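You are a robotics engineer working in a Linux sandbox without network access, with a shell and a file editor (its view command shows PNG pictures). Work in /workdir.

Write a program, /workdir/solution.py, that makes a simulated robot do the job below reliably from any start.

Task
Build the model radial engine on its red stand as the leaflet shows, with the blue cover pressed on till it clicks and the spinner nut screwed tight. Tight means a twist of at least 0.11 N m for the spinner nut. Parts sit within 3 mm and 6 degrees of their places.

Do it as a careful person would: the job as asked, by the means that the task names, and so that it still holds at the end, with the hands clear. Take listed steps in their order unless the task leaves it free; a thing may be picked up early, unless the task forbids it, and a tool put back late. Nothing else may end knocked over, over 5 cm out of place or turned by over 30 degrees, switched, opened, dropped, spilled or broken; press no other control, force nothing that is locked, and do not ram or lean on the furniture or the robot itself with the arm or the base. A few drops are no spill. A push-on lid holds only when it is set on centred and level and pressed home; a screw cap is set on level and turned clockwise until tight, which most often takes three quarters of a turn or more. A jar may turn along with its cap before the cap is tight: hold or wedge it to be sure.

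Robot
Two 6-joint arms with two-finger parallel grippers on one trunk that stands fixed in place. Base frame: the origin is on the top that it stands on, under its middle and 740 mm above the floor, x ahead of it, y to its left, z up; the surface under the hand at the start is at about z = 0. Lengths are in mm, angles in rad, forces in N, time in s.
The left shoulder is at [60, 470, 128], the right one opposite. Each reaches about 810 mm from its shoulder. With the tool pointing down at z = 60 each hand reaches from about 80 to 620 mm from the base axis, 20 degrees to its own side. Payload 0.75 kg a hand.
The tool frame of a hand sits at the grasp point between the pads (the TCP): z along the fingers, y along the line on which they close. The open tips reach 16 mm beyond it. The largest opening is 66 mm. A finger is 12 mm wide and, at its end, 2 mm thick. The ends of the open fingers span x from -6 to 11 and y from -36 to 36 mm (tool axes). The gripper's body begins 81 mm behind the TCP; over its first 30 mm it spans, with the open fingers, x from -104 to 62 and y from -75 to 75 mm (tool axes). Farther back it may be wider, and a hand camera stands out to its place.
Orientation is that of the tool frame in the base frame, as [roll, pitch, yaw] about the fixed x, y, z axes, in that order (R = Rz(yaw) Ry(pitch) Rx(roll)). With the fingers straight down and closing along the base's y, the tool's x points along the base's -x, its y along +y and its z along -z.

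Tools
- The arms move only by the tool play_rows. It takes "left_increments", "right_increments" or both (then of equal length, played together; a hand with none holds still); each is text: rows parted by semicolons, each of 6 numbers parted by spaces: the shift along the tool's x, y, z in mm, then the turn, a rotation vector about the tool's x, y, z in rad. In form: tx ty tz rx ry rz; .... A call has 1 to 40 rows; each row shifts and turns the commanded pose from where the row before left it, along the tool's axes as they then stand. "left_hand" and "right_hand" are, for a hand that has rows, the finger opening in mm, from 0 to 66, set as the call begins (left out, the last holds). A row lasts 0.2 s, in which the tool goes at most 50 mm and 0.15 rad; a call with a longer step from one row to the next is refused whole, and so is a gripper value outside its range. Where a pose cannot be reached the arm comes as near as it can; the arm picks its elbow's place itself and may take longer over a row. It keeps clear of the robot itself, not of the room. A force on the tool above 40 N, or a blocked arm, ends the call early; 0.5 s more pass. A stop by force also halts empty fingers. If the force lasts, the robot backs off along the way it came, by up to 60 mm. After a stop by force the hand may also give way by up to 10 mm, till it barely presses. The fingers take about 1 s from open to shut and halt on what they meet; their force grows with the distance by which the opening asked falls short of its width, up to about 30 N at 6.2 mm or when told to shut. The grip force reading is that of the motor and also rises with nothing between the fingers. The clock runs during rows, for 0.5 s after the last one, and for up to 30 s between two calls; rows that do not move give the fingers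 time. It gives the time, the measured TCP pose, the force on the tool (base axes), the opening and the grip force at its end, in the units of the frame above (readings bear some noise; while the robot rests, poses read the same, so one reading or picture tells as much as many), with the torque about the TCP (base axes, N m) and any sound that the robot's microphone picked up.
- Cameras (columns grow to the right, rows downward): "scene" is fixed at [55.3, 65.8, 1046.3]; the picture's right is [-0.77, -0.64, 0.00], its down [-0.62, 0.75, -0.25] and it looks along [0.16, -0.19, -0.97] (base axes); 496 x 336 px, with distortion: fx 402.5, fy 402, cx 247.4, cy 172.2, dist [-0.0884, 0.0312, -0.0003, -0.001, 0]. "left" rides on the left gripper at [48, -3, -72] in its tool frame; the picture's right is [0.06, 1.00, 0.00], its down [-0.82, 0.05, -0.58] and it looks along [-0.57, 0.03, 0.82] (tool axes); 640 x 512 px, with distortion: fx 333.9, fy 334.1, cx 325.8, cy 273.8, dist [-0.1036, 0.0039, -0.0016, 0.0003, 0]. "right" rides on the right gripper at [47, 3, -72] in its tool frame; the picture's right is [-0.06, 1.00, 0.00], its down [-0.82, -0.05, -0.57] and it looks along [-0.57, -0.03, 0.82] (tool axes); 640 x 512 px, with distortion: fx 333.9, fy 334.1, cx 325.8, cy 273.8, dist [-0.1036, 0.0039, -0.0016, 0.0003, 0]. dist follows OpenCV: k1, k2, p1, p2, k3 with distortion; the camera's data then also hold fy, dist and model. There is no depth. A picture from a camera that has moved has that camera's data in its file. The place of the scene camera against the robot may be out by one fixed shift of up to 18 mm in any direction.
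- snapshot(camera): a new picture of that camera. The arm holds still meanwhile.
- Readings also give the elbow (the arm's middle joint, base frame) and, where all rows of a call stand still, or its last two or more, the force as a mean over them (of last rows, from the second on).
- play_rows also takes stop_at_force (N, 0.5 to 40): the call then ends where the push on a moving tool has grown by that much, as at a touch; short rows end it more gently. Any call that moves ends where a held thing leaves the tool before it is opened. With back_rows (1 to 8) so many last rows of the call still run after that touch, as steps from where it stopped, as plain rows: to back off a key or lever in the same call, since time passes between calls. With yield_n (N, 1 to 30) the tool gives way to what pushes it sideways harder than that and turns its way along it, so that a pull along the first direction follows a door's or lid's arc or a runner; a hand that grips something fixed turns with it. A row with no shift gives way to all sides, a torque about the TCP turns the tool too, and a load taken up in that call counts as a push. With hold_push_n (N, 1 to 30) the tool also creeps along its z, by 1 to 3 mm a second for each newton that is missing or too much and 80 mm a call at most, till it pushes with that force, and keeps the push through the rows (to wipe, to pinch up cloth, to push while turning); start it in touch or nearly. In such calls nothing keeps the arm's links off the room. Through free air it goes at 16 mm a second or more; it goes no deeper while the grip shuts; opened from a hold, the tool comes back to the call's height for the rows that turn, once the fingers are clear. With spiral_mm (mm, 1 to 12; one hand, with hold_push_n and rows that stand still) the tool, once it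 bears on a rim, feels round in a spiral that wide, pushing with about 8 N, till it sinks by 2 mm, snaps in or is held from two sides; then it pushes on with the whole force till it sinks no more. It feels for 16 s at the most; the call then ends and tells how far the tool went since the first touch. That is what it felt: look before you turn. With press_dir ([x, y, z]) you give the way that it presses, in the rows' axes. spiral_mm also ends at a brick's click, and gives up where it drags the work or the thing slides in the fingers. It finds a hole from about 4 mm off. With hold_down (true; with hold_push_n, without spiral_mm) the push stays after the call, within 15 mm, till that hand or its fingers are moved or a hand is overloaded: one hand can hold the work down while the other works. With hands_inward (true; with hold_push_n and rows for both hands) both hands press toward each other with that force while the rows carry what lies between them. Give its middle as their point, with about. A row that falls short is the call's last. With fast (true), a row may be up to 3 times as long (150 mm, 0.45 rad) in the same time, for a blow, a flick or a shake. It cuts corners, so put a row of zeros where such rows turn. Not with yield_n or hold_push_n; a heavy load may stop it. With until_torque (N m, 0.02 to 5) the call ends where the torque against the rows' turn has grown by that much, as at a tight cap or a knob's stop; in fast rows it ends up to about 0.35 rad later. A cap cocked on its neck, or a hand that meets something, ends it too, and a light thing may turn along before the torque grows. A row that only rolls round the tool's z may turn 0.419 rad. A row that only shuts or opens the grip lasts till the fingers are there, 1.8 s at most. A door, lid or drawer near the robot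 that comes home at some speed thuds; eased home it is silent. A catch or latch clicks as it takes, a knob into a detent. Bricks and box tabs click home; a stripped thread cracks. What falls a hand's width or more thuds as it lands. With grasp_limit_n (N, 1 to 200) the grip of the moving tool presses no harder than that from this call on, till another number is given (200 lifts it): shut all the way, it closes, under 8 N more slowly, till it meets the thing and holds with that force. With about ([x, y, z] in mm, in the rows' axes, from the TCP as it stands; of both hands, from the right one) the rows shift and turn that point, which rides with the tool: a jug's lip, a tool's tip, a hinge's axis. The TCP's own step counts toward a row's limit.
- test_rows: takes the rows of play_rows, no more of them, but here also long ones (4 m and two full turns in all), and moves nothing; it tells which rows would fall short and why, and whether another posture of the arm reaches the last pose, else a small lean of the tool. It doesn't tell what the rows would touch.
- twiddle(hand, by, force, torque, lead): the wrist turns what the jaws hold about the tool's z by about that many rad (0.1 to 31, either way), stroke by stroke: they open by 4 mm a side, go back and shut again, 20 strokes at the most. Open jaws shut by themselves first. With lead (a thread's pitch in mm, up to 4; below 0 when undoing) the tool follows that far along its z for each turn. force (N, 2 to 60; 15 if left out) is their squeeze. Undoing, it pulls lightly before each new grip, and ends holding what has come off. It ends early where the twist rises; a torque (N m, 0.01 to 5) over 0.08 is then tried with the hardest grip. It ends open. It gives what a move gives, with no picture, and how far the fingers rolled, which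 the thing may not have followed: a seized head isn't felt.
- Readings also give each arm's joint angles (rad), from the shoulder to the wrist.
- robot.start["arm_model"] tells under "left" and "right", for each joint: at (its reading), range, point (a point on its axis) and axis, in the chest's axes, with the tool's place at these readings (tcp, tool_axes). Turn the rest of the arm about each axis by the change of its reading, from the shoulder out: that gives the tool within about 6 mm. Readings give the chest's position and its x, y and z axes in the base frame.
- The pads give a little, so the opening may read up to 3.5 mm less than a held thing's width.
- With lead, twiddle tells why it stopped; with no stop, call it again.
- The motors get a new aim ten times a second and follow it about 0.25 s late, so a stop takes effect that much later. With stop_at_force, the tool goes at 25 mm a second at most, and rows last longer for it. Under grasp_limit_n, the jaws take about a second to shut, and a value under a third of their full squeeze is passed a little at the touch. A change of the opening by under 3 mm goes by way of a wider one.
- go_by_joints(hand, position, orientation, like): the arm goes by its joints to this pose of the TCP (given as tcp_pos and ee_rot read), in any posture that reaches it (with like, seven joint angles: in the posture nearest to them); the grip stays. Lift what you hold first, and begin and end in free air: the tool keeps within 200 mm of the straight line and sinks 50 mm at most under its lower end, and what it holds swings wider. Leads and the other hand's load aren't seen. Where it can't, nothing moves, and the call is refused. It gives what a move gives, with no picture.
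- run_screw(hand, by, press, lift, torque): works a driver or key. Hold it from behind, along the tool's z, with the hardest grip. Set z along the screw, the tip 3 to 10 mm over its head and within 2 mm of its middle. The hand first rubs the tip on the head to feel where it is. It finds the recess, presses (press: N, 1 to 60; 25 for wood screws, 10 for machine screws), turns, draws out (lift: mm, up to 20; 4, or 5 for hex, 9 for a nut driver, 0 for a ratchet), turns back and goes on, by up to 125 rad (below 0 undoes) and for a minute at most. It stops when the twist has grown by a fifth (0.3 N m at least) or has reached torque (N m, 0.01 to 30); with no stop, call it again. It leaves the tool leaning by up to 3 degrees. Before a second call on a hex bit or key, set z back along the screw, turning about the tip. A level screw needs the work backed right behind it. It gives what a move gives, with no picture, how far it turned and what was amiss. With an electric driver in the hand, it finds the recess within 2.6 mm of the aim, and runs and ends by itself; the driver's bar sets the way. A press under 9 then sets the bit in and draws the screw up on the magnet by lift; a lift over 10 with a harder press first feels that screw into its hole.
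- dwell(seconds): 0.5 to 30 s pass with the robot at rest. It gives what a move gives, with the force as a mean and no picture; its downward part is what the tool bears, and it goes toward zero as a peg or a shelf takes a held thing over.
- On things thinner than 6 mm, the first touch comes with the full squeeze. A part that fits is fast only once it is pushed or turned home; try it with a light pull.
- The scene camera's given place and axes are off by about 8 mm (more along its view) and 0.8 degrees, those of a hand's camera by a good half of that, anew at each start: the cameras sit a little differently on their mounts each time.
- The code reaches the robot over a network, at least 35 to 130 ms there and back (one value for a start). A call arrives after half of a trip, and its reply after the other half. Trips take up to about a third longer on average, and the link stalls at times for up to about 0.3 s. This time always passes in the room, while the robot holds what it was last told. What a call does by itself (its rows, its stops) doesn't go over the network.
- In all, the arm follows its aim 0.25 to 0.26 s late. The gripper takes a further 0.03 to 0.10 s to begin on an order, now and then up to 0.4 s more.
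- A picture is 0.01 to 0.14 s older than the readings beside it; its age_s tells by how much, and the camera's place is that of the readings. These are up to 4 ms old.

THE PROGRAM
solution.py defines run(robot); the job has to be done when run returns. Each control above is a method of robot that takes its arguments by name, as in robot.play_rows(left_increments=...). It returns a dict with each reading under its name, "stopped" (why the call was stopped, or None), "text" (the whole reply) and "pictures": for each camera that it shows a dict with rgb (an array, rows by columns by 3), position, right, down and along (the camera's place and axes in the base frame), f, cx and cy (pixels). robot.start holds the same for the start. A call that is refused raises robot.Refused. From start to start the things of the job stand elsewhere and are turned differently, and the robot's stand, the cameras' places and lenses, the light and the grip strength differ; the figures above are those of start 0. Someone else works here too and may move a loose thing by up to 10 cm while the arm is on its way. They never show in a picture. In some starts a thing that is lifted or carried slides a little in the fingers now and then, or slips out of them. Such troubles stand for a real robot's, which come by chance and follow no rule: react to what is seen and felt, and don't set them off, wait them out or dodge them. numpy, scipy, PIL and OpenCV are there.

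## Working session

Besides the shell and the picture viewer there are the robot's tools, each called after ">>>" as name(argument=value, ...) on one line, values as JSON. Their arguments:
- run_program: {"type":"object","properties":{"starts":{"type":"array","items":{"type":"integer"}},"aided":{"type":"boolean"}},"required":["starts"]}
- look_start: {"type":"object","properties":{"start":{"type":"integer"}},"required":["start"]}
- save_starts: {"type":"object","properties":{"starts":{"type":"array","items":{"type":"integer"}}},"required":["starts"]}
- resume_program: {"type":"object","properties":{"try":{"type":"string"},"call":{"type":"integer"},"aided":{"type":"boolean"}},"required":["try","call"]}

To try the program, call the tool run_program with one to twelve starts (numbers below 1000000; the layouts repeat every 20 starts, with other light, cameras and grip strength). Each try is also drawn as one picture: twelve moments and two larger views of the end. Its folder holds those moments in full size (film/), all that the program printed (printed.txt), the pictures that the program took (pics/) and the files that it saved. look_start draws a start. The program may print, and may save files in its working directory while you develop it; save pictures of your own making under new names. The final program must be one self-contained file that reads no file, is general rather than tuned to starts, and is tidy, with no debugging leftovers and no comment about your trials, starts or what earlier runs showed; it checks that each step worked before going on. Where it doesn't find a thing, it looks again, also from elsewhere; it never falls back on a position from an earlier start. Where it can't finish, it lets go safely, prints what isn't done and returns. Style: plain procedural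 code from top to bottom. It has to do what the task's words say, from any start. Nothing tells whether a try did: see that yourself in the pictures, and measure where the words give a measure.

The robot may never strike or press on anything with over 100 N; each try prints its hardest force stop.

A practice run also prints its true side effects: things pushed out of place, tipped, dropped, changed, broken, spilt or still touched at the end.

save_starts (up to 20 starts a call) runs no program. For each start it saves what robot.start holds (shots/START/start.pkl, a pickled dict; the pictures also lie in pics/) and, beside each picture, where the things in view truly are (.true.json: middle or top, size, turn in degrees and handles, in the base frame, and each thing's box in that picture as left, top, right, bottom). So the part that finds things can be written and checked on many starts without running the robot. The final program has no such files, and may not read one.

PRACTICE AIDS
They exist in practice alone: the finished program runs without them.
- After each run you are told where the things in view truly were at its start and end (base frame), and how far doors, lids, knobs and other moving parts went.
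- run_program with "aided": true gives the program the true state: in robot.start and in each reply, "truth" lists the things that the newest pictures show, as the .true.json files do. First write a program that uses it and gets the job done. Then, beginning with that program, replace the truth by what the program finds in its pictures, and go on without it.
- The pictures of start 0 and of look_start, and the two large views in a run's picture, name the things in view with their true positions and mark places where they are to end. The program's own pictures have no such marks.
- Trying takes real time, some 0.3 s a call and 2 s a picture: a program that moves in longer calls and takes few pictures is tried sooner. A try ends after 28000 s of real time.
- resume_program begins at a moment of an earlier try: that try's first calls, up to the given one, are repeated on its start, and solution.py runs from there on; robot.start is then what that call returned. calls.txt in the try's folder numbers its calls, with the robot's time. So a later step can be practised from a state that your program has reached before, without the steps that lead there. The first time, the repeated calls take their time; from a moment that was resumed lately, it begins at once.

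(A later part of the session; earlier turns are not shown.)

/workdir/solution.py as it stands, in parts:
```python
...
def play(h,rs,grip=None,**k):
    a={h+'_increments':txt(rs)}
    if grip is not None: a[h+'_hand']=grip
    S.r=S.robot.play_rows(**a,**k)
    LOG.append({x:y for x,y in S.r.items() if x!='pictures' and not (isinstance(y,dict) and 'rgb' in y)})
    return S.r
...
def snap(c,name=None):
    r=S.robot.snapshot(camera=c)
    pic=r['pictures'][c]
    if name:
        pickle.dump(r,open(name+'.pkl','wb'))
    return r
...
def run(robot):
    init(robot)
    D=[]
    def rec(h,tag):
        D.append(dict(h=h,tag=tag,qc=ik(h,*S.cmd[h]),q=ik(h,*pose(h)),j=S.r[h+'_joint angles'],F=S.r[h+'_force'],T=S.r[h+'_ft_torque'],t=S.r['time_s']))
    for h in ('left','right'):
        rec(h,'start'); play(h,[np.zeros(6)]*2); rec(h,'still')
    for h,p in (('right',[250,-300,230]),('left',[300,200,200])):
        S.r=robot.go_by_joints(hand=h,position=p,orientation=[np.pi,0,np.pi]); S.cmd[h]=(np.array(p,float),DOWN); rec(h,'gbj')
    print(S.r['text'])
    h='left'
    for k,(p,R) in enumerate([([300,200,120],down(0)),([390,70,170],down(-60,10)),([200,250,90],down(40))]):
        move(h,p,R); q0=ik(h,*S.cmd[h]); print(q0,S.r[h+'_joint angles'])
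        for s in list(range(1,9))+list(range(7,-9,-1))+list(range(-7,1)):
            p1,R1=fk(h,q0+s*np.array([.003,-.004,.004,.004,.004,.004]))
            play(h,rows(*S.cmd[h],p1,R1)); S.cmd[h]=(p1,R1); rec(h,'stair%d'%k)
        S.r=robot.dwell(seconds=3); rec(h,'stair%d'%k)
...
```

```bash
mkdir -p /workdir/src && cd /workdir/src && cat > 10_math.py <<'EOF'
from types import SimpleNamespace as Bag

import cv2
import numpy as np
from scipy.optimize import least_squares
from scipy.spatial.transform import Rotation

DEG = np.pi / 180
UP = np.array([0., 0., 1.])
S = Bag()


class Trouble(Exception):
    """A step did not work out."""


# ---------------------------------------------------------------- poses (4 x 4, mm)

def pose(R=np.eye(3), p=(0, 0, 0)):
    T = np.eye(4)
    T[:3, :3], T[:3, 3] = R, p
    return T


def shift(x=0., y=0., z=0.):
    return pose(p=(x, y, z))


def turn(x=0., y=0., z=0.):
    return pose(cv2.Rodrigues(np.array([x, y, z], float))[0])


def inv(T):
    return pose(T[:3, :3].T, -T[:3, :3].T @ T[:3, 3])


def rotvec(R):
    return Rotation.from_matrix(R[..., :3, :3]).as_rotvec()


def apply(T, X):
    return np.asarray(X, float) @ T[:3, :3].T + T[:3, 3]


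def nudged(T, d):
    """T shifted by d[:3] and turned about its own origin by d[3:], both in outer axes."""
    return pose(turn(*d[3:])[:3, :3] @ T[:3, :3], T[:3, 3] + d[:3])


def difference(A, B):
    """The d with nudged(B, d) = A."""
    return np.r_[A[:3, 3] - B[:3, 3], rotvec(A[:3, :3] @ B[:3, :3].T)]


def norm(v):
    return np.linalg.norm(v, axis=-1)


def unit(v):
    return v / np.maximum(norm(v), 1e-9)[..., None]


def wrap(a, period=2 * np.pi):
    return (a + period / 2) % period - period / 2


def heading(T):
    return np.arctan2(T[1, 0], T[0, 0])


def tilt(T):
    return np.arccos(np.clip(T[2, 2], -1, 1))


def circle(radius, z, n=24):
    a = np.arange(n) * 2 * np.pi / n
    return np.c_[radius * np.cos(a), radius * np.sin(a), np.full(n, float(z))]


def upright(yaw=0., lean=0.):
    """Tool pointing down with its camera looking towards yaw; lean > 0 makes the view steeper."""
    return turn(z=yaw) @ turn(y=np.pi + lean)


# ---------------------------------------------------------------- arm kinematics

UPPER, CRANK, FOREARM, TOOL = 300., 59.5, 300., 199.75
LOWEST = np.array([-2.95, -1.7, .42, -2.9, .25, -2.95])
HIGHEST = np.array([2.95, 1.15, 3.0, 2.9, 2.13, 2.95])


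def hinge(angle, i, j):
    R = np.zeros(np.shape(angle) + (3, 3)) + np.eye(3)
    R[..., i, i] = R[..., j, j] = np.cos(angle)
    R[..., j, i], R[..., i, j] = np.sin(angle), -np.sin(angle)
    return R


def forward(arm, q):
    """Tool pose in the base frame for one set of joint angles or for many."""
    q = np.moveaxis(np.asarray(q, float), -1, 0)
    R = hinge(q[0], 0, 1) @ hinge(q[1], 2, 0)
    p = arm.shoulder + R @ [CRANK, 0, UPPER]
    R = R @ hinge(q[2], 2, 0)
    p = p + R[..., 2] * FOREARM
    R = R @ hinge(q[3], 0, 1) @ hinge(q[4], 2, 0) @ hinge(q[5], 0, 1)
    T = np.zeros(R.shape[:-2] + (4, 4))
    T[..., :3, :3], T[..., :3, 3], T[..., 3, 3] = R, p + R[..., 2] * TOOL, 1
    return T


def inverse(arm, T):
    """Joint angles for a tool pose in the base frame; a stretched arm if it is too far."""
    w = T[:3, 3] - T[:3, 2] * TOOL - arm.shoulder
    upper, crank = np.hypot(UPPER, CRANK), np.arctan2(CRANK, UPPER)
    bend = np.arccos(np.clip((w @ w - upper ** 2 - FOREARM ** 2) / (2 * upper * FOREARM), -1, 1))
    waist, elbow = np.arctan2(w[1], w[0]), bend + crank
    lift = (np.arctan2(np.hypot(w[0], w[1]), w[2]) - crank
            - np.arctan2(FOREARM * np.sin(bend), upper + FOREARM * np.cos(bend)))
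    M = (hinge(waist, 0, 1) @ hinge(lift + elbow, 2, 0)).T @ T[:3, :3]
    return np.array([waist, lift, elbow, np.arctan2(M[1, 2], M[0, 2]),
                     np.arccos(np.clip(M[2, 2], -1, 1)), np.arctan2(M[2, 1], -M[2, 0])])


def stretch(q):
    """Horizontal distance from shoulder to wrist, in metres."""
    q = np.asarray(q)
    return (UPPER * np.sin(q[..., 1]) + CRANK * np.cos(q[..., 1])
            + FOREARM * np.sin(q[..., 1] + q[..., 2])) / 1000


def joint_errors(arm, q):
    """What the true joint angles have beyond their readings."""
    return arm.zero + arm.drift + np.multiply.outer(stretch(q) - .45, [0, arm.flex, 0, 0, 0, 0])


def tool_at(arm, q=None):
    """True tool pose in the work frame, whose origin lies under the middle of the stand."""
    q = arm.q if q is None else np.asarray(q)
    return shift(*-arm.stand) @ forward(arm, q + joint_errors(arm, q))


def joints_for(arm, T):
    q = inverse(arm, shift(*arm.stand) @ T)
    return q - joint_errors(arm, q)


def in_range(q):
    return bool(np.all(q >= LOWEST) and np.all(q <= HIGHEST))
EOF
cat > 20_motion.py <<'EOF'


# ---------------------------------------------------------------- moving

OPEN = 66.


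def call(control, **args):
    reply = getattr(S.robot, control)(**args)
    take_readings(reply)
    return reply


def read_pose(reply, name):
    return pose(Rotation.from_euler('xyz', reply[name + '_ee_rot']).as_matrix(), reply[name + '_tcp_pos'])


def take_readings(reply):
    for arm in S.arms:
        if arm.name + '_tcp_pos' in reply:
            arm.q = inverse(arm, read_pose(reply, arm.name))
            arm.width = reply[arm.name + '_grip_width']
            arm.squeeze = reply[arm.name + '_finger_force']
    if any('click' in str(v) for k, v in reply.items() if k not in ('text', 'pictures', 'truth')):
        S.clicks += 1


def friction_band(arm, q):
    """Reading minus command at which each joint starts to move up (row 0) or down (row 1)."""
    load = stretch(q)
    return arm.band + 1e-3 * np.array([[-2.2, -8 + 32 * load, 0, -2, -2.3, -4],
                                       [2.2, 7 + 58 * load, 9, 2, 2.3, 4]])


def lag_for(arm, q, motion):
    """The lag of joints that move by motion; the middle of the band for those that hardly do."""
    low, high = friction_band(arm, q)
    return (low + high) / 2 - np.clip(motion / 1.2e-3, -1, 1) * (high - low) / 2


def as_text(rows):
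    return '; '.join(' '.join('%.5f' % v for v in row) for row in rows)


def play(arm, aims, grip=None, rest=0, **options):
    """Command the joint angles in aims, a row each. False if the robot cut that short."""
    if not len(aims):
        aims, rest = [arm.aim], rest - 1
    aims = np.array(list(aims) + [aims[-1]] * rest)
    for first in range(0, len(aims), 40):
        part = aims[first:first + 40]
        T = forward(arm, np.vstack([arm.aim, part]))
        steps = [inv(a) @ b for a, b in zip(T, T[1:])]
        args = {arm.name + '_increments': as_text(np.r_[s[:3, 3], rotvec(s)] for s in steps)}
        if grip is not None and first == 0:
            args[arm.name + '_hand'] = arm.grip = float(np.clip(grip, 0, OPEN))
        reply = call('play_rows', **args, **options)
        arm.aim = part[-1]
        if reply['stopped'] or any('out of reach' in key for key in reply):
            dbg('CUT', reply['stopped'], [(k, v) for k, v in reply.items() if 'out of reach' in k])  # DBG
            lose_aim(arm)
            return False
    return True


def lose_aim(arm):
    """The robot has changed its command by itself: go on from where the tool stands."""
    arm.aim, arm.aim_known = arm.q.copy(), False


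def renew_aim(arm, q=None):
    """In free air: set the command absolutely, to q or to where the arm stands."""
    q = arm.q if q is None else q
    aim = np.clip(q - lag_for(arm, q, 0), LOWEST - .08, HIGHEST + .06)
    T = forward(arm, aim)
    like = np.insert(aim * [-arm.side, 1, 1, -arm.side, 1, -arm.side], 2, 0)
    try:
        reply = call('go_by_joints', hand=arm.name, position=T[:3, 3].tolist(), like=like.tolist(),
                     orientation=Rotation.from_matrix(T[:3, :3]).as_euler('xyz').tolist())
    except S.robot.Refused:
        return
    if reply['stopped']:
        lose_aim(arm)
    else:
        arm.aim, arm.aim_known = aim, True


def between(arm, a, b, step=36., swing=.125):
    """Joint angles from a to b, close enough together to be a row each."""
    for n in range(1, 200):
        path = np.linspace(a, b, n + 1)
        T = forward(arm, path)
        if (norm(np.diff(T[:, :3, 3], axis=0)).max() <= step
                and norm(rotvec(np.swapaxes(T[:-1], 1, 2) @ T[1:])).max() <= swing):
            return list(path[1:])


def follow(arm, path, grip=None, rest=0, **options):
    """Go through joint angles, leading each joint by its friction."""
    ahead = np.diff(np.vstack([arm.q, path]), axis=0)
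    ahead = ahead + np.vstack([ahead[1:], ahead[-1:]])
    aims = []
    for q, motion in zip(path, ahead):
        aims += between(arm, aims[-1] if aims else arm.aim, q - lag_for(arm, q, motion), 49, .148)
    return play(arm, aims, grip, rest, **options)


def glide(arm, T, step=10., grip=None, rest=0, **options):
    """Move the tool along a straight line, step mm a row."""
    start = tool_at(arm)
    d = difference(T, start)
    n = int(max(norm(d[:3]) / step, norm(d[3:]) / .08)) + 1
    path = [joints_for(arm, nudged(start, d * (i + 1) / n)) for i in range(n)]
    return follow(arm, np.clip(path, LOWEST - [.08, .08, .12, .08, .1, .08], HIGHEST + .05), grip, rest, **options)


def settle(arm, T, across=.4, along=1.2, angle=.5 * DEG, point=(0, 0, 0), tries=7):
    """Work the friction off until a point of the tool is where T puts it. True if it got there."""
    goal = joints_for(arm, T)
    for attempt in range(tries + 1):
        now = tool_at(arm)
        miss = apply(T, point) - apply(now, point)
        if norm(miss[:2]) < across and abs(miss[2]) < along and norm(difference(T, now)[3:]) < angle:
            break
        if attempt == tries:
            dbg('unsettled', miss, difference(T, now)[3:] / DEG)  # DBG
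            return False
        if abs(miss[2]) < along:
            goal = joints_for(arm, shift(z=-miss[2]) @ T)
        motion, lag, before = goal - arm.q, arm.q - arm.aim, arm.q
        lead = lag_for(arm, goal, motion)
        lead = np.where((lag - lead) * motion < 0, np.clip(lag, lead - .012, lead + .012), lead)
        if not play(arm, between(arm, arm.aim, goal - lead), rest=1):
            return False
        moved = arm.q - before
        for row, sure in enumerate([moved > .0025, moved < -.0025]):
            surprise = np.clip(arm.q - arm.aim - friction_band(arm, arm.q)[row], -.008, .008)
            arm.band[row] += .3 * sure * surprise * [1, 1, .5, 1, .5, 1]
    S.settles.append(attempt)  # DBG
    return True


def set_grip(arm, width, rest=3, **options):
    play(arm, [], width, rest, **options)
EOF
cat > 30_camera.py <<'EOF'


# ---------------------------------------------------------------- pictures and the mat's grid

MAT = 11.
GRID = np.array([2., 0.])
BOARD = np.array([[-178., -280.], [102., 280.]])
STAND_RADIUS, STAND_TOP = 70., 23.


def camera_pose(picture):
    u, _, vt = np.linalg.svd(np.array([picture['right'], picture['down'], picture['along']], float).T)
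    return pose(u @ vt, picture['position'])


def project(pic, X, camera=None):
    Y = apply(inv(pic.camera if camera is None else camera), X)
    depth = np.maximum(Y[..., 2], 1e-3)
    x, y = Y[..., 0] / depth, Y[..., 1] / depth
    k1, k2, p1, p2 = pic.dist[:4]
    r2 = np.minimum(x * x + y * y, 3.)
    g = 1 + k1 * r2 + k2 * r2 * r2
    xy = np.stack([x * g + 2 * p1 * x * y + p2 * (r2 + 2 * x * x), y * g + p1 * (r2 + 2 * y * y) + 2 * p2 * x * y], -1)
    return np.clip(xy * np.diag(pic.K)[:2] + pic.K[:2, 2], -5e3, 5e3)


def rays(pic, uv):
    xy = cv2.undistortPointsIter(np.float64(uv).reshape(-1, 1, 2), pic.K, pic.dist, None, None, (3, 20, 1e-7))
    return np.c_[xy.reshape(-1, 2), np.ones(len(xy))]


def sample(image, uv, outside=0):
    """Values of an image at pixel positions of any shape."""
    flat = np.float32(uv).reshape(-1, 2)
    padded = np.pad(flat, ((0, -len(flat) % 256), (0, 0))).reshape(-1, 256, 2)
    values = cv2.remap(image, padded, None, cv2.INTER_LINEAR, borderValue=(outside,) * 4)
    return values.reshape((-1,) + image.shape[2:])[:len(flat)].reshape(uv.shape[:-1] + image.shape[2:])


def colours(pic):
    """Masks of the mat's green and the stand's red."""
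    r, g, b = np.moveaxis(cv2.GaussianBlur(pic.rgb, (0, 0), 1.5) + 4, -1, 0)
    pic.green = np.float32((g > 1.22 * r) & (g > 1.04 * b) & (b > .55 * g) & (g > 16))
    pic.red = np.float32((r > 1.2 * g) & (b > .78 * g) & (r > 1.15 * b) & (r > 20))


def grid_lines(pic):
    """Rays to points on the mat's lines, and the normals of the planes through camera and line."""
    G = cv2.GaussianBlur(np.log(pic.rgb @ np.float32([.4, .35, .25]) + 8), (0, 0), 1.1)
    gx, gy = cv2.Sobel(G, -1, 1, 0, scale=1 / 8), cv2.Sobel(G, -1, 0, 1, scale=1 / 8)
    xx, xy, yy = [cv2.GaussianBlur(cv2.Sobel(G, -1, a, b, scale=1 / 4), (0, 0), .6) for a, b in ((2, 0), (1, 1), (0, 2))]
    spread = np.hypot((xx - yy) / 2, xy)
    ridge = spread - (xx + yy) / 2
    a = .5 * np.arctan2(-2 * xy, yy - xx)
    nx, ny = np.cos(a), np.sin(a)
    t = (gx * nx + gy * ny) / np.maximum(ridge, 1e-6)
    ok = (cv2.erode(pic.green, np.ones((7, 7))) > 0) & (np.abs(t) < .55) & (ridge > 0) & (spread > .33 * ridge)
    if ok.sum() < 300:
        return None
    ok &= ridge > max(np.percentile(ridge[ok], 45), .004)
    v, u = [i[::ok.sum() // 3500 + 1] for i in np.nonzero(ok)]
    if len(u) < 150:
        return None
    c2, s2 = [cv2.GaussianBlur(m * spread * (ridge > 0), (0, 0), 2.2)[v, u] for m in (yy - xx, -2 * xy)]
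    a = .5 * np.arctan2(s2, c2)
    uv = np.c_[u + (t * nx)[v, u], v + (t * ny)[v, u]]
    r = rays(pic, uv)
    return r, unit(np.cross(r, rays(pic, uv + np.c_[-np.sin(a), np.cos(a)])))


def lock_on_grid(r, axis, camera, span):
    """Fit the camera so that each ray meets a line of the 10 mm grid, from a small patch outwards."""
    index, height = np.arange(len(r)), camera[2, 3] - MAT
    D = r @ camera[:3, :3].T
    G = D[:, :2] / -D[:, 2:]
    away = norm(G - G[np.argmin(norm(G - np.median(G, 0)))]) * height
    patch = max(np.percentile(away, 20), 25)
    near = np.exp(-(away / patch) ** 2)
    heights = height + np.arange(-span, span + .1)
    Z = np.array([np.exp(.2j * np.pi * np.outer(heights, G[axis == a, a])) @ near[axis == a] for a in (0, 1)])
    best = np.argmax(np.abs(Z).sum(0))
    first = T = pose(camera[:3, :3], np.r_[GRID - np.angle(Z[:, best]) * 5 / np.pi, heights[best] + MAT])
    for grow, soft in zip((.8, .8, 1, 1.2, 1.5, 2, 2.5, 3.5, 5, 9, 9, 9), (2, 1.5, 1.5, 1.5, 1.5, 1.2, 1.2, 1, .8, .6, .5, .4)):
        D = r @ T[:3, :3].T
        depth = (MAT - T[2, 3]) / np.minimum(D[:, 2], -.05)
        V = D * depth[:, None]
        e = wrap(T[axis, 3] + V[index, axis] - GRID[axis], 10)
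        A = np.eye(3)[axis]
        A[:, 2] = -V[index, axis] / V[:, 2]
        J = np.c_[A, np.cross(V, A)]
        blur = norm(A) * depth / 150
        W = np.exp(-(away / patch / grow) ** 2) / (1 + (e / soft / np.maximum(blur, .8)) ** 2) ** 2 / blur ** 2
        P = np.diag([.01, .01, .01, 1e4, 1e4, 1e4]) / grow ** 2
        H = (J.T * W) @ J + P
        T = nudged(T, -np.linalg.solve(H, (J.T * W) @ e + P @ difference(T, first)))
    T[:2, 3] += 10 * np.round((camera - T)[:2, 3] / 10)
    return Bag(camera=T, share=np.mean(np.abs(e) < np.clip(.5 * blur, .5, 1.2)), weight=H / .6 ** 2)


def camera_from_grid(pic, rough):
    """Camera pose from the mat's lines, but for whole squares; None where they don't tell it."""
    lines = grid_lines(pic)
    if lines is None:
        return None
    r, normals = lines
    T = pic.camera
    for soft in (.15, .1, .06, .05, .04, .04, 0) if rough else (0,):
        N = normals @ T[:3, :3].T
        along = (np.abs(N[:, 1]) < np.abs(N[:, 0])).astype(int)
        e = N[np.arange(len(N)), along]
        if soft:
            J, W = np.cross(N, np.eye(3)[along]), 1 / (1 + (e / soft) ** 2) ** 2
            w = np.linalg.solve((J.T * W) @ J + .3 * np.eye(3), (J.T * W) @ e + .3 * difference(T, pic.camera)[3:])
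            T = nudged(T, np.r_[0, 0, 0, -w])
    keep = (np.abs(e) < .17) & (r @ T[2, :3] < -.3)
    if min(np.sum(keep & (along == 0)), np.sum(keep & (along == 1))) < 80:
        return None
    best = None
    for w in [np.zeros(3)] + (list(np.r_[np.eye(3), -np.eye(3)] * .03) if rough else []):
        fit = lock_on_grid(r[keep], 1 - along[keep], nudged(T, np.r_[0, 0, 0, w]), 35 if rough else 4)
        best = fit if best is None or fit.share > best.share else best
        if best.share > .8:
            break
    return best if best.share > .62 else None


def squares_to_stand(pic, camera):
    """By how many mm, in whole squares, the red stand lies off the origin; None if it isn't seen."""
    x, y = np.meshgrid(np.arange(-150, 151, 10.), np.arange(-250, 251, 10.))
    places = np.c_[x.ravel(), y.ravel(), 0 * x.ravel()]
    out = circle(1, 0, 48)
    facing = (camera[:3, 3] - places) @ out.T > STAND_RADIUS
    rim = places[:, None] + np.where(facing, MAT, STAND_TOP - 2)[..., None] * UP
    inner, outer = [project(pic, rim + out * (STAND_RADIUS + d), camera) for d in (-3.5, 3.5)]
    score = (sample(pic.red, inner) * sample(pic.green, outer)).mean(1)
    second, best = np.argsort(score)[-2:]
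    dbg('stand', places[best], round(score[best], 2), round(score[second], 2))  # DBG
    return places[best] if score[best] > max(.35, score[second] + .12) else None


def snapshot(arm):
    """A picture of a hand's camera, placed by the arm's model."""
    picture = call('snapshot', camera=arm.name)['pictures'][arm.name]
    arm.q = inverse(arm, camera_pose(picture) @ inv(arm.given_mount))
    K = np.array([[picture['f'], 0, picture['cx']], [0, picture.get('fy', picture['f']), picture['cy']], [0, 0, 1]], float)
    pic = Bag(rgb=np.float32(picture['rgb']), K=K, dist=np.array(picture.get('dist', np.zeros(5)), float), q=arm.q,
              camera=tool_at(arm) @ arm.mount, mount=arm.mount, width=arm.width)
    colours(pic)
    keep(arm, pic)  # DBG
    return pic


def look(arm):
    """A picture whose camera pose, and with it the arm's model nearby, is corrected by the grid."""
    arm.drift = np.zeros(6)
    pic = snapshot(arm)
    fit = camera_from_grid(pic, False)
    if fit:
        d = difference(fit.camera, pic.camera)
        d = np.linalg.solve(fit.weight + np.diag(1 / np.array([1, 1, 1, .004, .004, .004]) ** 2), fit.weight @ d)
        dbg('   grid', d[:3], d[3:] / DEG, round(fit.share, 2))  # DBG
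        if norm(d[:3]) < 4.5 and norm(d[3:]) < 1.5 * DEG:
            pic.camera = nudged(pic.camera, d)
            arm.drift = np.clip(arm.q - joints_for(arm, pic.camera @ inv(arm.mount)), -.06, .06) * -1
    return pic


# ---------------------------------------------------------------- calibration

def set_model(arm, x):
    arm.model = x
    arm.zero, arm.flex, arm.stand = x[:6], x[6], x[7:10]
    arm.mount = nudged(arm.given_mount, x[10:])


MODEL_GUESS = np.r_[np.zeros(6), .015, 350, 0, 0, np.zeros(6)]
MODEL_SPREAD = np.r_[.03, .015, .015, .06, .04, .04, .008, 150, 150, .4, 4, 4, 5, .005, .005, .005]


def fit_model(arm):
    """Joint zeros, flex, the stand's place and the camera's seat, from the measured camera poses."""
    q = np.array([s.q for s in arm.sightings])
    seen = np.array([s.camera for s in arm.sightings])
    loose = np.array([np.linalg.inv(s.weight) for s in arm.sightings]) + np.diag([.4, .4, .4, .0015, .0015, .0015]) ** 2
    whiten = np.linalg.inv(np.linalg.cholesky(loose))

    def misfit(x):
        set_model(arm, x)
        T = tool_at(arm, q) @ arm.mount
        d = np.c_[(seen - T)[:, :3, 3], rotvec(seen[:, :3, :3] @ np.swapaxes(T[:, :3, :3], 1, 2))]
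        return np.r_[(whiten @ d[..., None]).ravel(), (x - MODEL_GUESS) / MODEL_SPREAD]

    fit = least_squares(misfit, arm.model, x_scale=MODEL_SPREAD, loss='soft_l1', f_scale=2.5, max_nfev=40)
    return np.sqrt(np.mean(misfit(fit.x)[:6 * len(q)].reshape(-1, 6) ** 2, axis=1))


def sight_stand(arm):
    """Measure the camera's pose from grid and stand, and add it to the arm's model."""
    pic = snapshot(arm)
    fit = camera_from_grid(pic, True)
    squares = squares_to_stand(pic, fit.camera) if fit else None
    if squares is None:
        dbg('no sighting', fit and fit.share)  # DBG
        return None
    pic.camera = shift(*-squares) @ fit.camera
    arm.sightings.append(Bag(q=pic.q, camera=pic.camera, weight=fit.weight))
    misfit = fit_model(arm)
    dbg(arm.name, 'share', round(fit.share, 2), 'misfit', misfit, 'zero', arm.zero / DEG, 'stand', arm.stand, 'mount', arm.model[10:13])  # DBG
    return pic
EOF
cat > 80_start.py <<'EOF'


def set_up(robot):
    S.robot, S.arms, S.clicks = robot, [], 0
    S.settles = []  # DBG
    for name, side in (('left', 1), ('right', -1)):
        arm = Bag(name=name, side=side, shoulder=np.array([60., 470. * side, 128.]), drift=np.zeros(6),
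                  band=np.zeros((2, 6)), sightings=[], grip=OPEN, load=None)
        arm.given_mount = inv(read_pose(robot.start, name)) @ camera_pose(robot.start['pictures'][name])
        set_model(arm, MODEL_GUESS)
        S.arms.append(arm)
    take_readings(robot.start)
    for arm in S.arms:
        arm.home = inverse(arm, shift(230, 340 * arm.side, 260) @ upright(-.65 * arm.side))
        lose_aim(arm)
        renew_aim(arm, arm.home)
EOF
cat > dbg.py <<'EOF'


import pickle as _pk, time as _tm, os as _os
np.set_printoptions(precision=2, suppress=True, linewidth=200)
_D = Bag(pics=[], t0=_tm.process_time(), truth=None, sim=0, n=0, calls=0)
def dbg(*a):
    print('[%d %4.0f]' % (_D.calls, _D.sim), *a, flush=True)
def keep(arm, pic):
    _D.n += 1
    _D.pics.append((dict(n=_D.n, call=_D.calls, arm=arm.name, truth=_D.truth, stand=arm.stand.copy(), tag=getattr(S, 'tag', '')), pic))
    if len(_D.pics) > 3: flush_pics(1)
def flush_pics(leave=0):
    _os.makedirs('k', exist_ok=True)
    while len(_D.pics) > leave:
        d, pic = _D.pics.pop(0)
        d.update({k: v for k, v in vars(pic).items() if not (isinstance(v, np.ndarray) and v.size > 5000)})
        d['png'] = cv2.imencode('.png', pic.rgb.astype('u1')[:, :, ::-1], [cv2.IMWRITE_PNG_COMPRESSION, 1])[1]
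        _pk.dump(d, open('k/%04d.pkl' % d['call'], 'wb'))
_call = call
def call(control, **args):
    r = _call(control, **args)
    _D.calls += 1; _D.sim = r.get('time_s', _D.sim); _D.truth = r.get('truth', _D.truth)
    odd = {k: v for k, v in r.items() if not k.startswith(('left_', 'right_', 'chest', 'left joints', 'right joints')) and k not in ('stopped', 'text', 'time_s', 'truth', 'pictures', 'taken')}
    if odd or r['stopped']: dbg('   reply', control, r['stopped'], odd)
    return r
def true_things(name):
    off = S.arms[0].stand
    for t in _D.truth or []:
        if t['name'] == 'crankcase': _D.C = np.r_[t['centre'][:2], 0]
    return [(np.array(t['centre']) - _D.C, t['yaw'], t['tilt']) for t in _D.truth or [] if t['name'] == name]
EOF
cat > ../build.sh <<'EOF'
#!/bin/bash
# build.sh main.py -> debug build with that main; build.sh final -> clean build
cd /workdir/src
if [ "$1" = final ]; then cat [0-9]*.py | grep -v '# DBG' > ../solution.py
else cat [0-9]*.py dbg.py $1 > ../solution.py; fi
python3 -m py_compile ../solution.py && wc -l ../solution.py
EOF
chmod +x ../build.sh; cat > ../dev/x1.py <<'EOF'

def view(arm, target, dist, yaw, down):
    R = upright(yaw, down - 55.2 * DEG)
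    along = (R @ arm.mount)[:3, 2]
    return pose(R[:3, :3], np.array(target, float) - along * dist - (R @ arm.mount)[:3, 3])
def goto(arm, T, grip=None, up=0):
    q = joints_for(arm, T)
    if not in_range(q): dbg('not in range', q); return False
    m = (arm.q + q) / 2 - [0, up, 0, 0, 0, 0]
    follow(arm, between(arm, arm.q, m) + between(arm, m, q), grip, rest=1); return True
def run(robot):
    set_up(robot)
    L, R = S.arms
    for arm in S.arms:
        s = arm.side
        goto(arm, shift(-70, 110 * s, 250) @ upright(-.4 * s, .2)); sight_stand(arm)
        for t, d, yaw, down in [((0, 20*s, 20), 290, -100, 50), ((0, 30*s, 20), 260, -140, 70), ((-20, 30*s, 20), 280, -50, 45), ((0, 30*s, 20), 260, 10, 55), ((0, 40*s, 20), 270, 60, 75)]:
            if goto(arm, view(arm, t, d, yaw * DEG * s, down * DEG)): sight_stand(arm)
        for p, yaw, lean in [((-130, 40*s, 100), 0, 0), ((-90, 150*s, 80), -60, 10), ((20, 180*s, 90), -130, 0)]:
            T = shift(*p) @ upright(yaw * DEG * s, lean * DEG)
            goto(arm, T, up=.15); look(arm); dbg(settle(arm, T), difference(tool_at(arm), T)[:3]); look(arm); dbg(difference(tool_at(arm), T)[:3])
            T = shift(z=-25) @ T; glide(arm, T, 4, rest=1); dbg('glide', difference(tool_at(arm), T)[:3]); settle(arm, T)
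        dbg(S.settles, arm.band * 1000)
        goto(arm, tool_at(arm, arm.home), up=.1)
    S.tag = 'grip'
    for yaw, w in ((0, 66), (-90, 66), (180 - 30, 24)):
        goto(L, shift(-110, 70, 120) @ upright(yaw * DEG), w); look(L)
        goto(R, view(R, (-110, 70, 170), 270, 80 * DEG, 10 * DEG)); look(R)
    goto(R, tool_at(R, R.home)); goto(L, shift(-110, 150, 160) @ upright(0), 66)
    S.tag = 'cyl'
    for c, yaw, tl in true_things('finned cylinder'):
        if tl == 0 and c[2] > 20 and c[0] < 0: break
    dbg(c, yaw)
    for a, down, d in [(0, 88, 100), (90, 88, 100), (180, 88, 100), (-90, 88, 100), (0, 45, 110), (90, 45, 110), (180, 45, 110), (-90, 45, 110), (45, 30, 110), (135, 30, 110), (-135, 30, 110), (-45, 30, 110)]:
        if goto(L, view(L, c + [0, 0, 25 if down < 80 else 12], d, (yaw + a) * DEG, down * DEG), up=.1): look(L)
    flush_pics()
EOF
cd ..; ./build.sh ../dev/x1.py
```

```text
584 ../solution.py
```

>>> run_program(starts=[14], aided=true)

```text
start 14: the program ran to its end; ended at 205 s after 137 calls; force stops 0; side effects: none; picture: runs/006_start14/film.png
truly, at the start (base frame, mm): exhaust ring middle [351.0, -246.0, 23.0], turned -90.0 degrees; finned cylinder middle [272.0, 179.0, 25.0], turned 120.0 degrees; finned cylinder middle [413.0, 129.0, 25.0], turned 112.0 degrees; finned cylinder middle [451.0, 216.0, 14.0], turned 92.0 degrees; finned cylinder middle [118.0, 150.0, 14.0], turned 113.0 degrees; finned cylinder middle [396.0, 275.0, 14.0], turned 97.0 degrees; finned cylinder middle [290.0, 269.0, 14.0], turned 11.0 degrees; finned cylinder middle [398.0, 65.0, 25.0], turned -172.0 degrees; ignition ring middle [239.0, -282.0, 23.0], turned -90.0 degrees; gear housing middle [122.0, -244.0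, 9.0], turned 54.0 degrees; wooden propeller middle [181.0, -2.0, 24.0], turned -90.0 degrees; hub spacer middle [173.0, -178.0, 22.0], turned -90.0 degrees; blue cover middle [287.0, -374.0, 10.0], turned -119.0 degrees; spinner nut middle [173.0, -234.0, 30.0], turned -90.0 degrees; crankcase middle [323.0, -50.0, 73.0], turned -90.0 degrees; engine project board middle [285.0, -50.0, 13.0], turned -90.0 degrees
truly, at the end (base frame, mm): exhaust ring middle [351.0, -246.0, 23.0], turned -90.0 degrees; finned cylinder middle [275.0, 180.0, 25.0], turned 110.0 degrees; finned cylinder middle [413.0, 129.0, 25.0], turned 112.0 degrees; finned cylinder middle [451.0, 216.0, 14.0], turned 92.0 degrees; finned cylinder middle [118.0, 150.0, 14.0], turned 113.0 degrees; finned cylinder middle [396.0, 275.0, 14.0], turned 97.0 degrees; finned cylinder middle [290.0, 269.0, 14.0], turned 11.0 degrees; finned cylinder middle [398.0, 65.0, 25.0], turned -172.0 degrees; ignition ring middle [239.0, -282.0, 23.0], turned -90.0 degrees; gear housing middle [122.0, -244.0, 9.0], turned 54.0 degrees; wooden propeller middle [181.0, -2.0, 24.0], turned -90.0 degrees; hub spacer middle [173.0, -178.0, 22.0], turned -90.0 degrees; blue cover middle [287.0, -374.0, 10.0], turned -119.0 degrees; spinner nut middle [173.0, -234.0, 30.0], turned -90.0 degrees; crankcase middle [323.0, -50.0, 73.0], turned -90.0 degrees; engine project board middle [285.0, -50.0, 13.0], turned -90.0 degrees
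15
[62   79] no sighting 0.9792051756007394
[64   82] stand [0. 0. 0.] 0.41 0.18
[64   82] right share 0.98 misfit [0.44 0.27 0.34] zero [ 2.21  0.22 -0.02 -3.78 -0.6  -3.88] stand [319.92 -49.81   0.03] mount [-0.71 -0.44  4.94]
[66   84] stand [0. 0. 0.] 0.99 0.19
[66   84] right share 0.98 misfit [0.55 0.45 0.57 0.48] zero [ 1.65  0.33 -0.06 -3.76 -0.77 -4.41] stand [324.08 -51.3    0.05] mount [-0.87 -1.02  4.08]
[68   87]    grid [-0.34  0.55 -0.88] [-0.14 -0.01 -0.08] 0.95
[75   94] unsettled [ 0.79 -0.74  0.73] [-0.13 -0.04  0.18]
[75   94] False [-0.79  0.74 -0.73]
[76   94]    grid [-0.15  0.71 -0.98] [-0.16  0.01 -0.08] 0.94
[76   94] [-0.41  0.83 -0.56]
[77   96] glide [-0.19  0.18  0.58]
[79   99]    grid [-0.88  0.71 -0.57] [-0.11 -0.05 -0.06] 0.93
[86  106] unsettled [ 0.34  0.3  -0.23] [ 0.24 -0.1   0.33]
[86  106] False [-0.34 -0.3   0.23]
[87  106]    grid [-0.55  1.1  -0.6 ] [-0.08 -0.08 -0.05] 0.94
[87  106] [-0.07 -1.93  0.57]
[88  108] glide [ 0.03 -0.36  0.24]
[90  111]    grid [-0.7   0.53 -0.64] [-0.   -0.09 -0.04] 0.95
[95  116] True [-0.31 -0.16 -0.73]
[96  116]    grid [-0.77  0.22 -0.5 ] [-0.04 -0.09 -0.05] 0.94
[96  116] [ 1.38 -2.71 -0.44]
[97  119] glide [-0.07 -0.56  0.24]
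[99  120] [5, 3, 5, 0, 0, 0, 5, 2] [[ 2.93 -1.42 -0.39  0.01  0.62  5.34]
 [ 0.49  0.    1.87  0.33 -0.02 -0.23]]
[102  127]    grid [ 0.32  0.2  -1.32] [ 0.06 -0.04  0.08] 0.98
[104  130]    grid [-0.02  1.44 -0.03] [-0.24 -0.06 -0.13] 0.94
[106  134]    grid [-1.38  0.02 -1.15] [ 0.19 -0.03  0.14] 0.96
[108  135]    grid [-0.46  1.99 -0.07] [-0.21 -0.11 -0.14] 0.95
[110  140]    grid [-0.99  1.61 -1.16] [ 0.25 -0.1   0.06] 0.97
[112  141]    grid [-0.48  1.84 -0.22] [-0.2  -0.1  -0.11] 0.96
[114  150] [-51. 229.  25.] 120.0
[116  155]    grid [ 2.59  1.36 -1.96] [0.15 0.02 0.24] 0.93
[119  165]    grid [ 0.93  2.34 -1.66] [ 0.3  -0.17  0.22] 0.9
[121  168]    grid [ 0.19  0.56 -0.63] [ 0.22 -0.01  0.18] 0.86
[123  172]    grid [ 1.36 -0.39 -0.53] [0.12 0.04 0.19] 0.91
[123  172] not in range [-0.94  0.29  1.74 -0.02  1.29 -3.03]
[125  179]    grid [ 0.07  0.96 -0.56] [0.13 0.11 0.21] 0.93
[127  182]    grid [ 1.17 -0.34 -0.78] [0.22 0.11 0.21] 0.89
[129  186]    grid [ 2.07  0.93 -1.32] [ 0.07 -0.06  0.2 ] 0.88
[131  194]    grid [-0.    1.72 -0.11] [0.13 0.06 0.14] 0.87
[133  197]    grid [ 0.43 -0.77 -0.43] [0.15 0.15 0.11] 0.82
[135  201]    grid [ 2.47  0.61 -1.4 ] [0.16 0.01 0.19] 0.85
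[137  205]    grid [ 2.13  2.33 -0.67] [ 0.07 -0.16  0.14] 0.87
```

```bash
cd /workdir; ls -la . src dev runs; wc -l src/* dev/*.py; cat build.sh
```

```text
.:
total 96
drwxr-xr-x 10 agent agent  4096 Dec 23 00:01 .
drwxr-xr-x 22 root  root   4096 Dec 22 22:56 ..
drwxr-xr-x  2 agent agent  4096 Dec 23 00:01 __pycache__
-rwxr-xr-x  1 agent agent   294 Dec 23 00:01 build.sh
drwxr-xr-x  2 agent agent  4096 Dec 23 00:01 dev
drwxr-xr-x  2 agent agent  4096 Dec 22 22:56 pics
drwxr-xr-x  8 agent agent  4096 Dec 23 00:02 runs
drwxr-xr-x 22 agent agent  4096 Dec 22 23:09 shots
-rw-r--r--  1 agent agent 24613 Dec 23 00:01 solution.py
drwxr-xr-x  2 agent agent  4096 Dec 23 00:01 src
drwxr-xr-x  3 agent agent  4096 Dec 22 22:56 start0
-rw-r--r--  1 agent agent 20263 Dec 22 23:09 truth_all.txt
drwxr-xr-x  2 agent agent  4096 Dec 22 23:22 v

dev:
total 25188
drwxr-xr-x  2 agent agent     4096 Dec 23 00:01 .
drwxr-xr-x 10 agent agent     4096 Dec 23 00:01 ..
-rw-r--r--  1 agent agent     2188 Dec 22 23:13 base0.py
-rw-r--r--  1 agent agent     1655 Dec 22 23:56 cal4.py
-rw-r--r--  1 agent agent     2125 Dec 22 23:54 fitkin.py
-rw-r--r--  1 agent agent     6255 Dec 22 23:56 geo.py
-rw-r--r--  1 agent agent     1171 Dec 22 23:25 kin.py
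-rw-r--r--  1 agent agent    47093 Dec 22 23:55 kin12.pkl
-rw-r--r--  1 agent agent    47093 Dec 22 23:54 kin3.pkl
-rw-r--r--  1 agent agent     1054 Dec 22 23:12 mont.py
-rw-r--r--  1 agent agent 25645718 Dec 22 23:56 pics4.pkl
-rw-r--r--  1 agent agent     2242 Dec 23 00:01 x1.py
-rw-r--r--  1 agent agent     1757 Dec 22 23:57 zoom.py

runs:
total 32
drwxr-xr-x  8 agent agent 4096 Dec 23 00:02 .
drwxr-xr-x 10 agent agent 4096 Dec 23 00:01 ..
drwxr-xr-x  3 agent agent 4096 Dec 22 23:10 002_start4
drwxr-xr-x  4 agent agent 4096 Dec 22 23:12 003_start6
drwxr-xr-x  4 agent agent 4096 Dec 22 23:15 004_start16
drwxr-xr-x  4 agent agent 4096 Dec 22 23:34 005_start12
drwxr-xr-x  4 agent agent 4096 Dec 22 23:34 005_start3
drwxr-xr-x  5 agent agent 4096 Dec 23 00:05 006_start14

src:
total 44
drwxr-xr-x  2 agent agent 4096 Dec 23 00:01 .
drwxr-xr-x 10 agent agent 4096 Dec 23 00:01 ..
-rw-r--r--  1 agent agent 4363 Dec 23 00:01 10_math.py
-rw-r--r--  1 agent agent 5846 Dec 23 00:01 20_motion.py
-rw-r--r--  1 agent agent 9902 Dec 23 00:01 30_camera.py
-rw-r--r--  1 agent agent  694 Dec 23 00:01 80_start.py
-rw-r--r--  1 agent agent 1566 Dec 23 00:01 dbg.py
  149 src/10_math.py
  144 src/20_motion.py
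  209 src/30_camera.py
   16 src/80_start.py
   30 src/dbg.py
   48 dev/base0.py
   28 dev/cal4.py
   39 dev/fitkin.py
  123 dev/geo.py
   17 dev/kin.py
   18 dev/mont.py
   36 dev/x1.py
   29 dev/zoom.py
  886 total
#!/bin/bash
# build.sh main.py -> debug build with that main; build.sh final -> clean build
cd /workdir/src
if [ "$1" = final ]; then cat [0-9]*.py | grep -v '# DBG' > ../solution.py
else cat [0-9]*.py dbg.py $1 > ../solution.py; fi
python3 -m py_compile ../solution.py && wc -l ../solution.py
```

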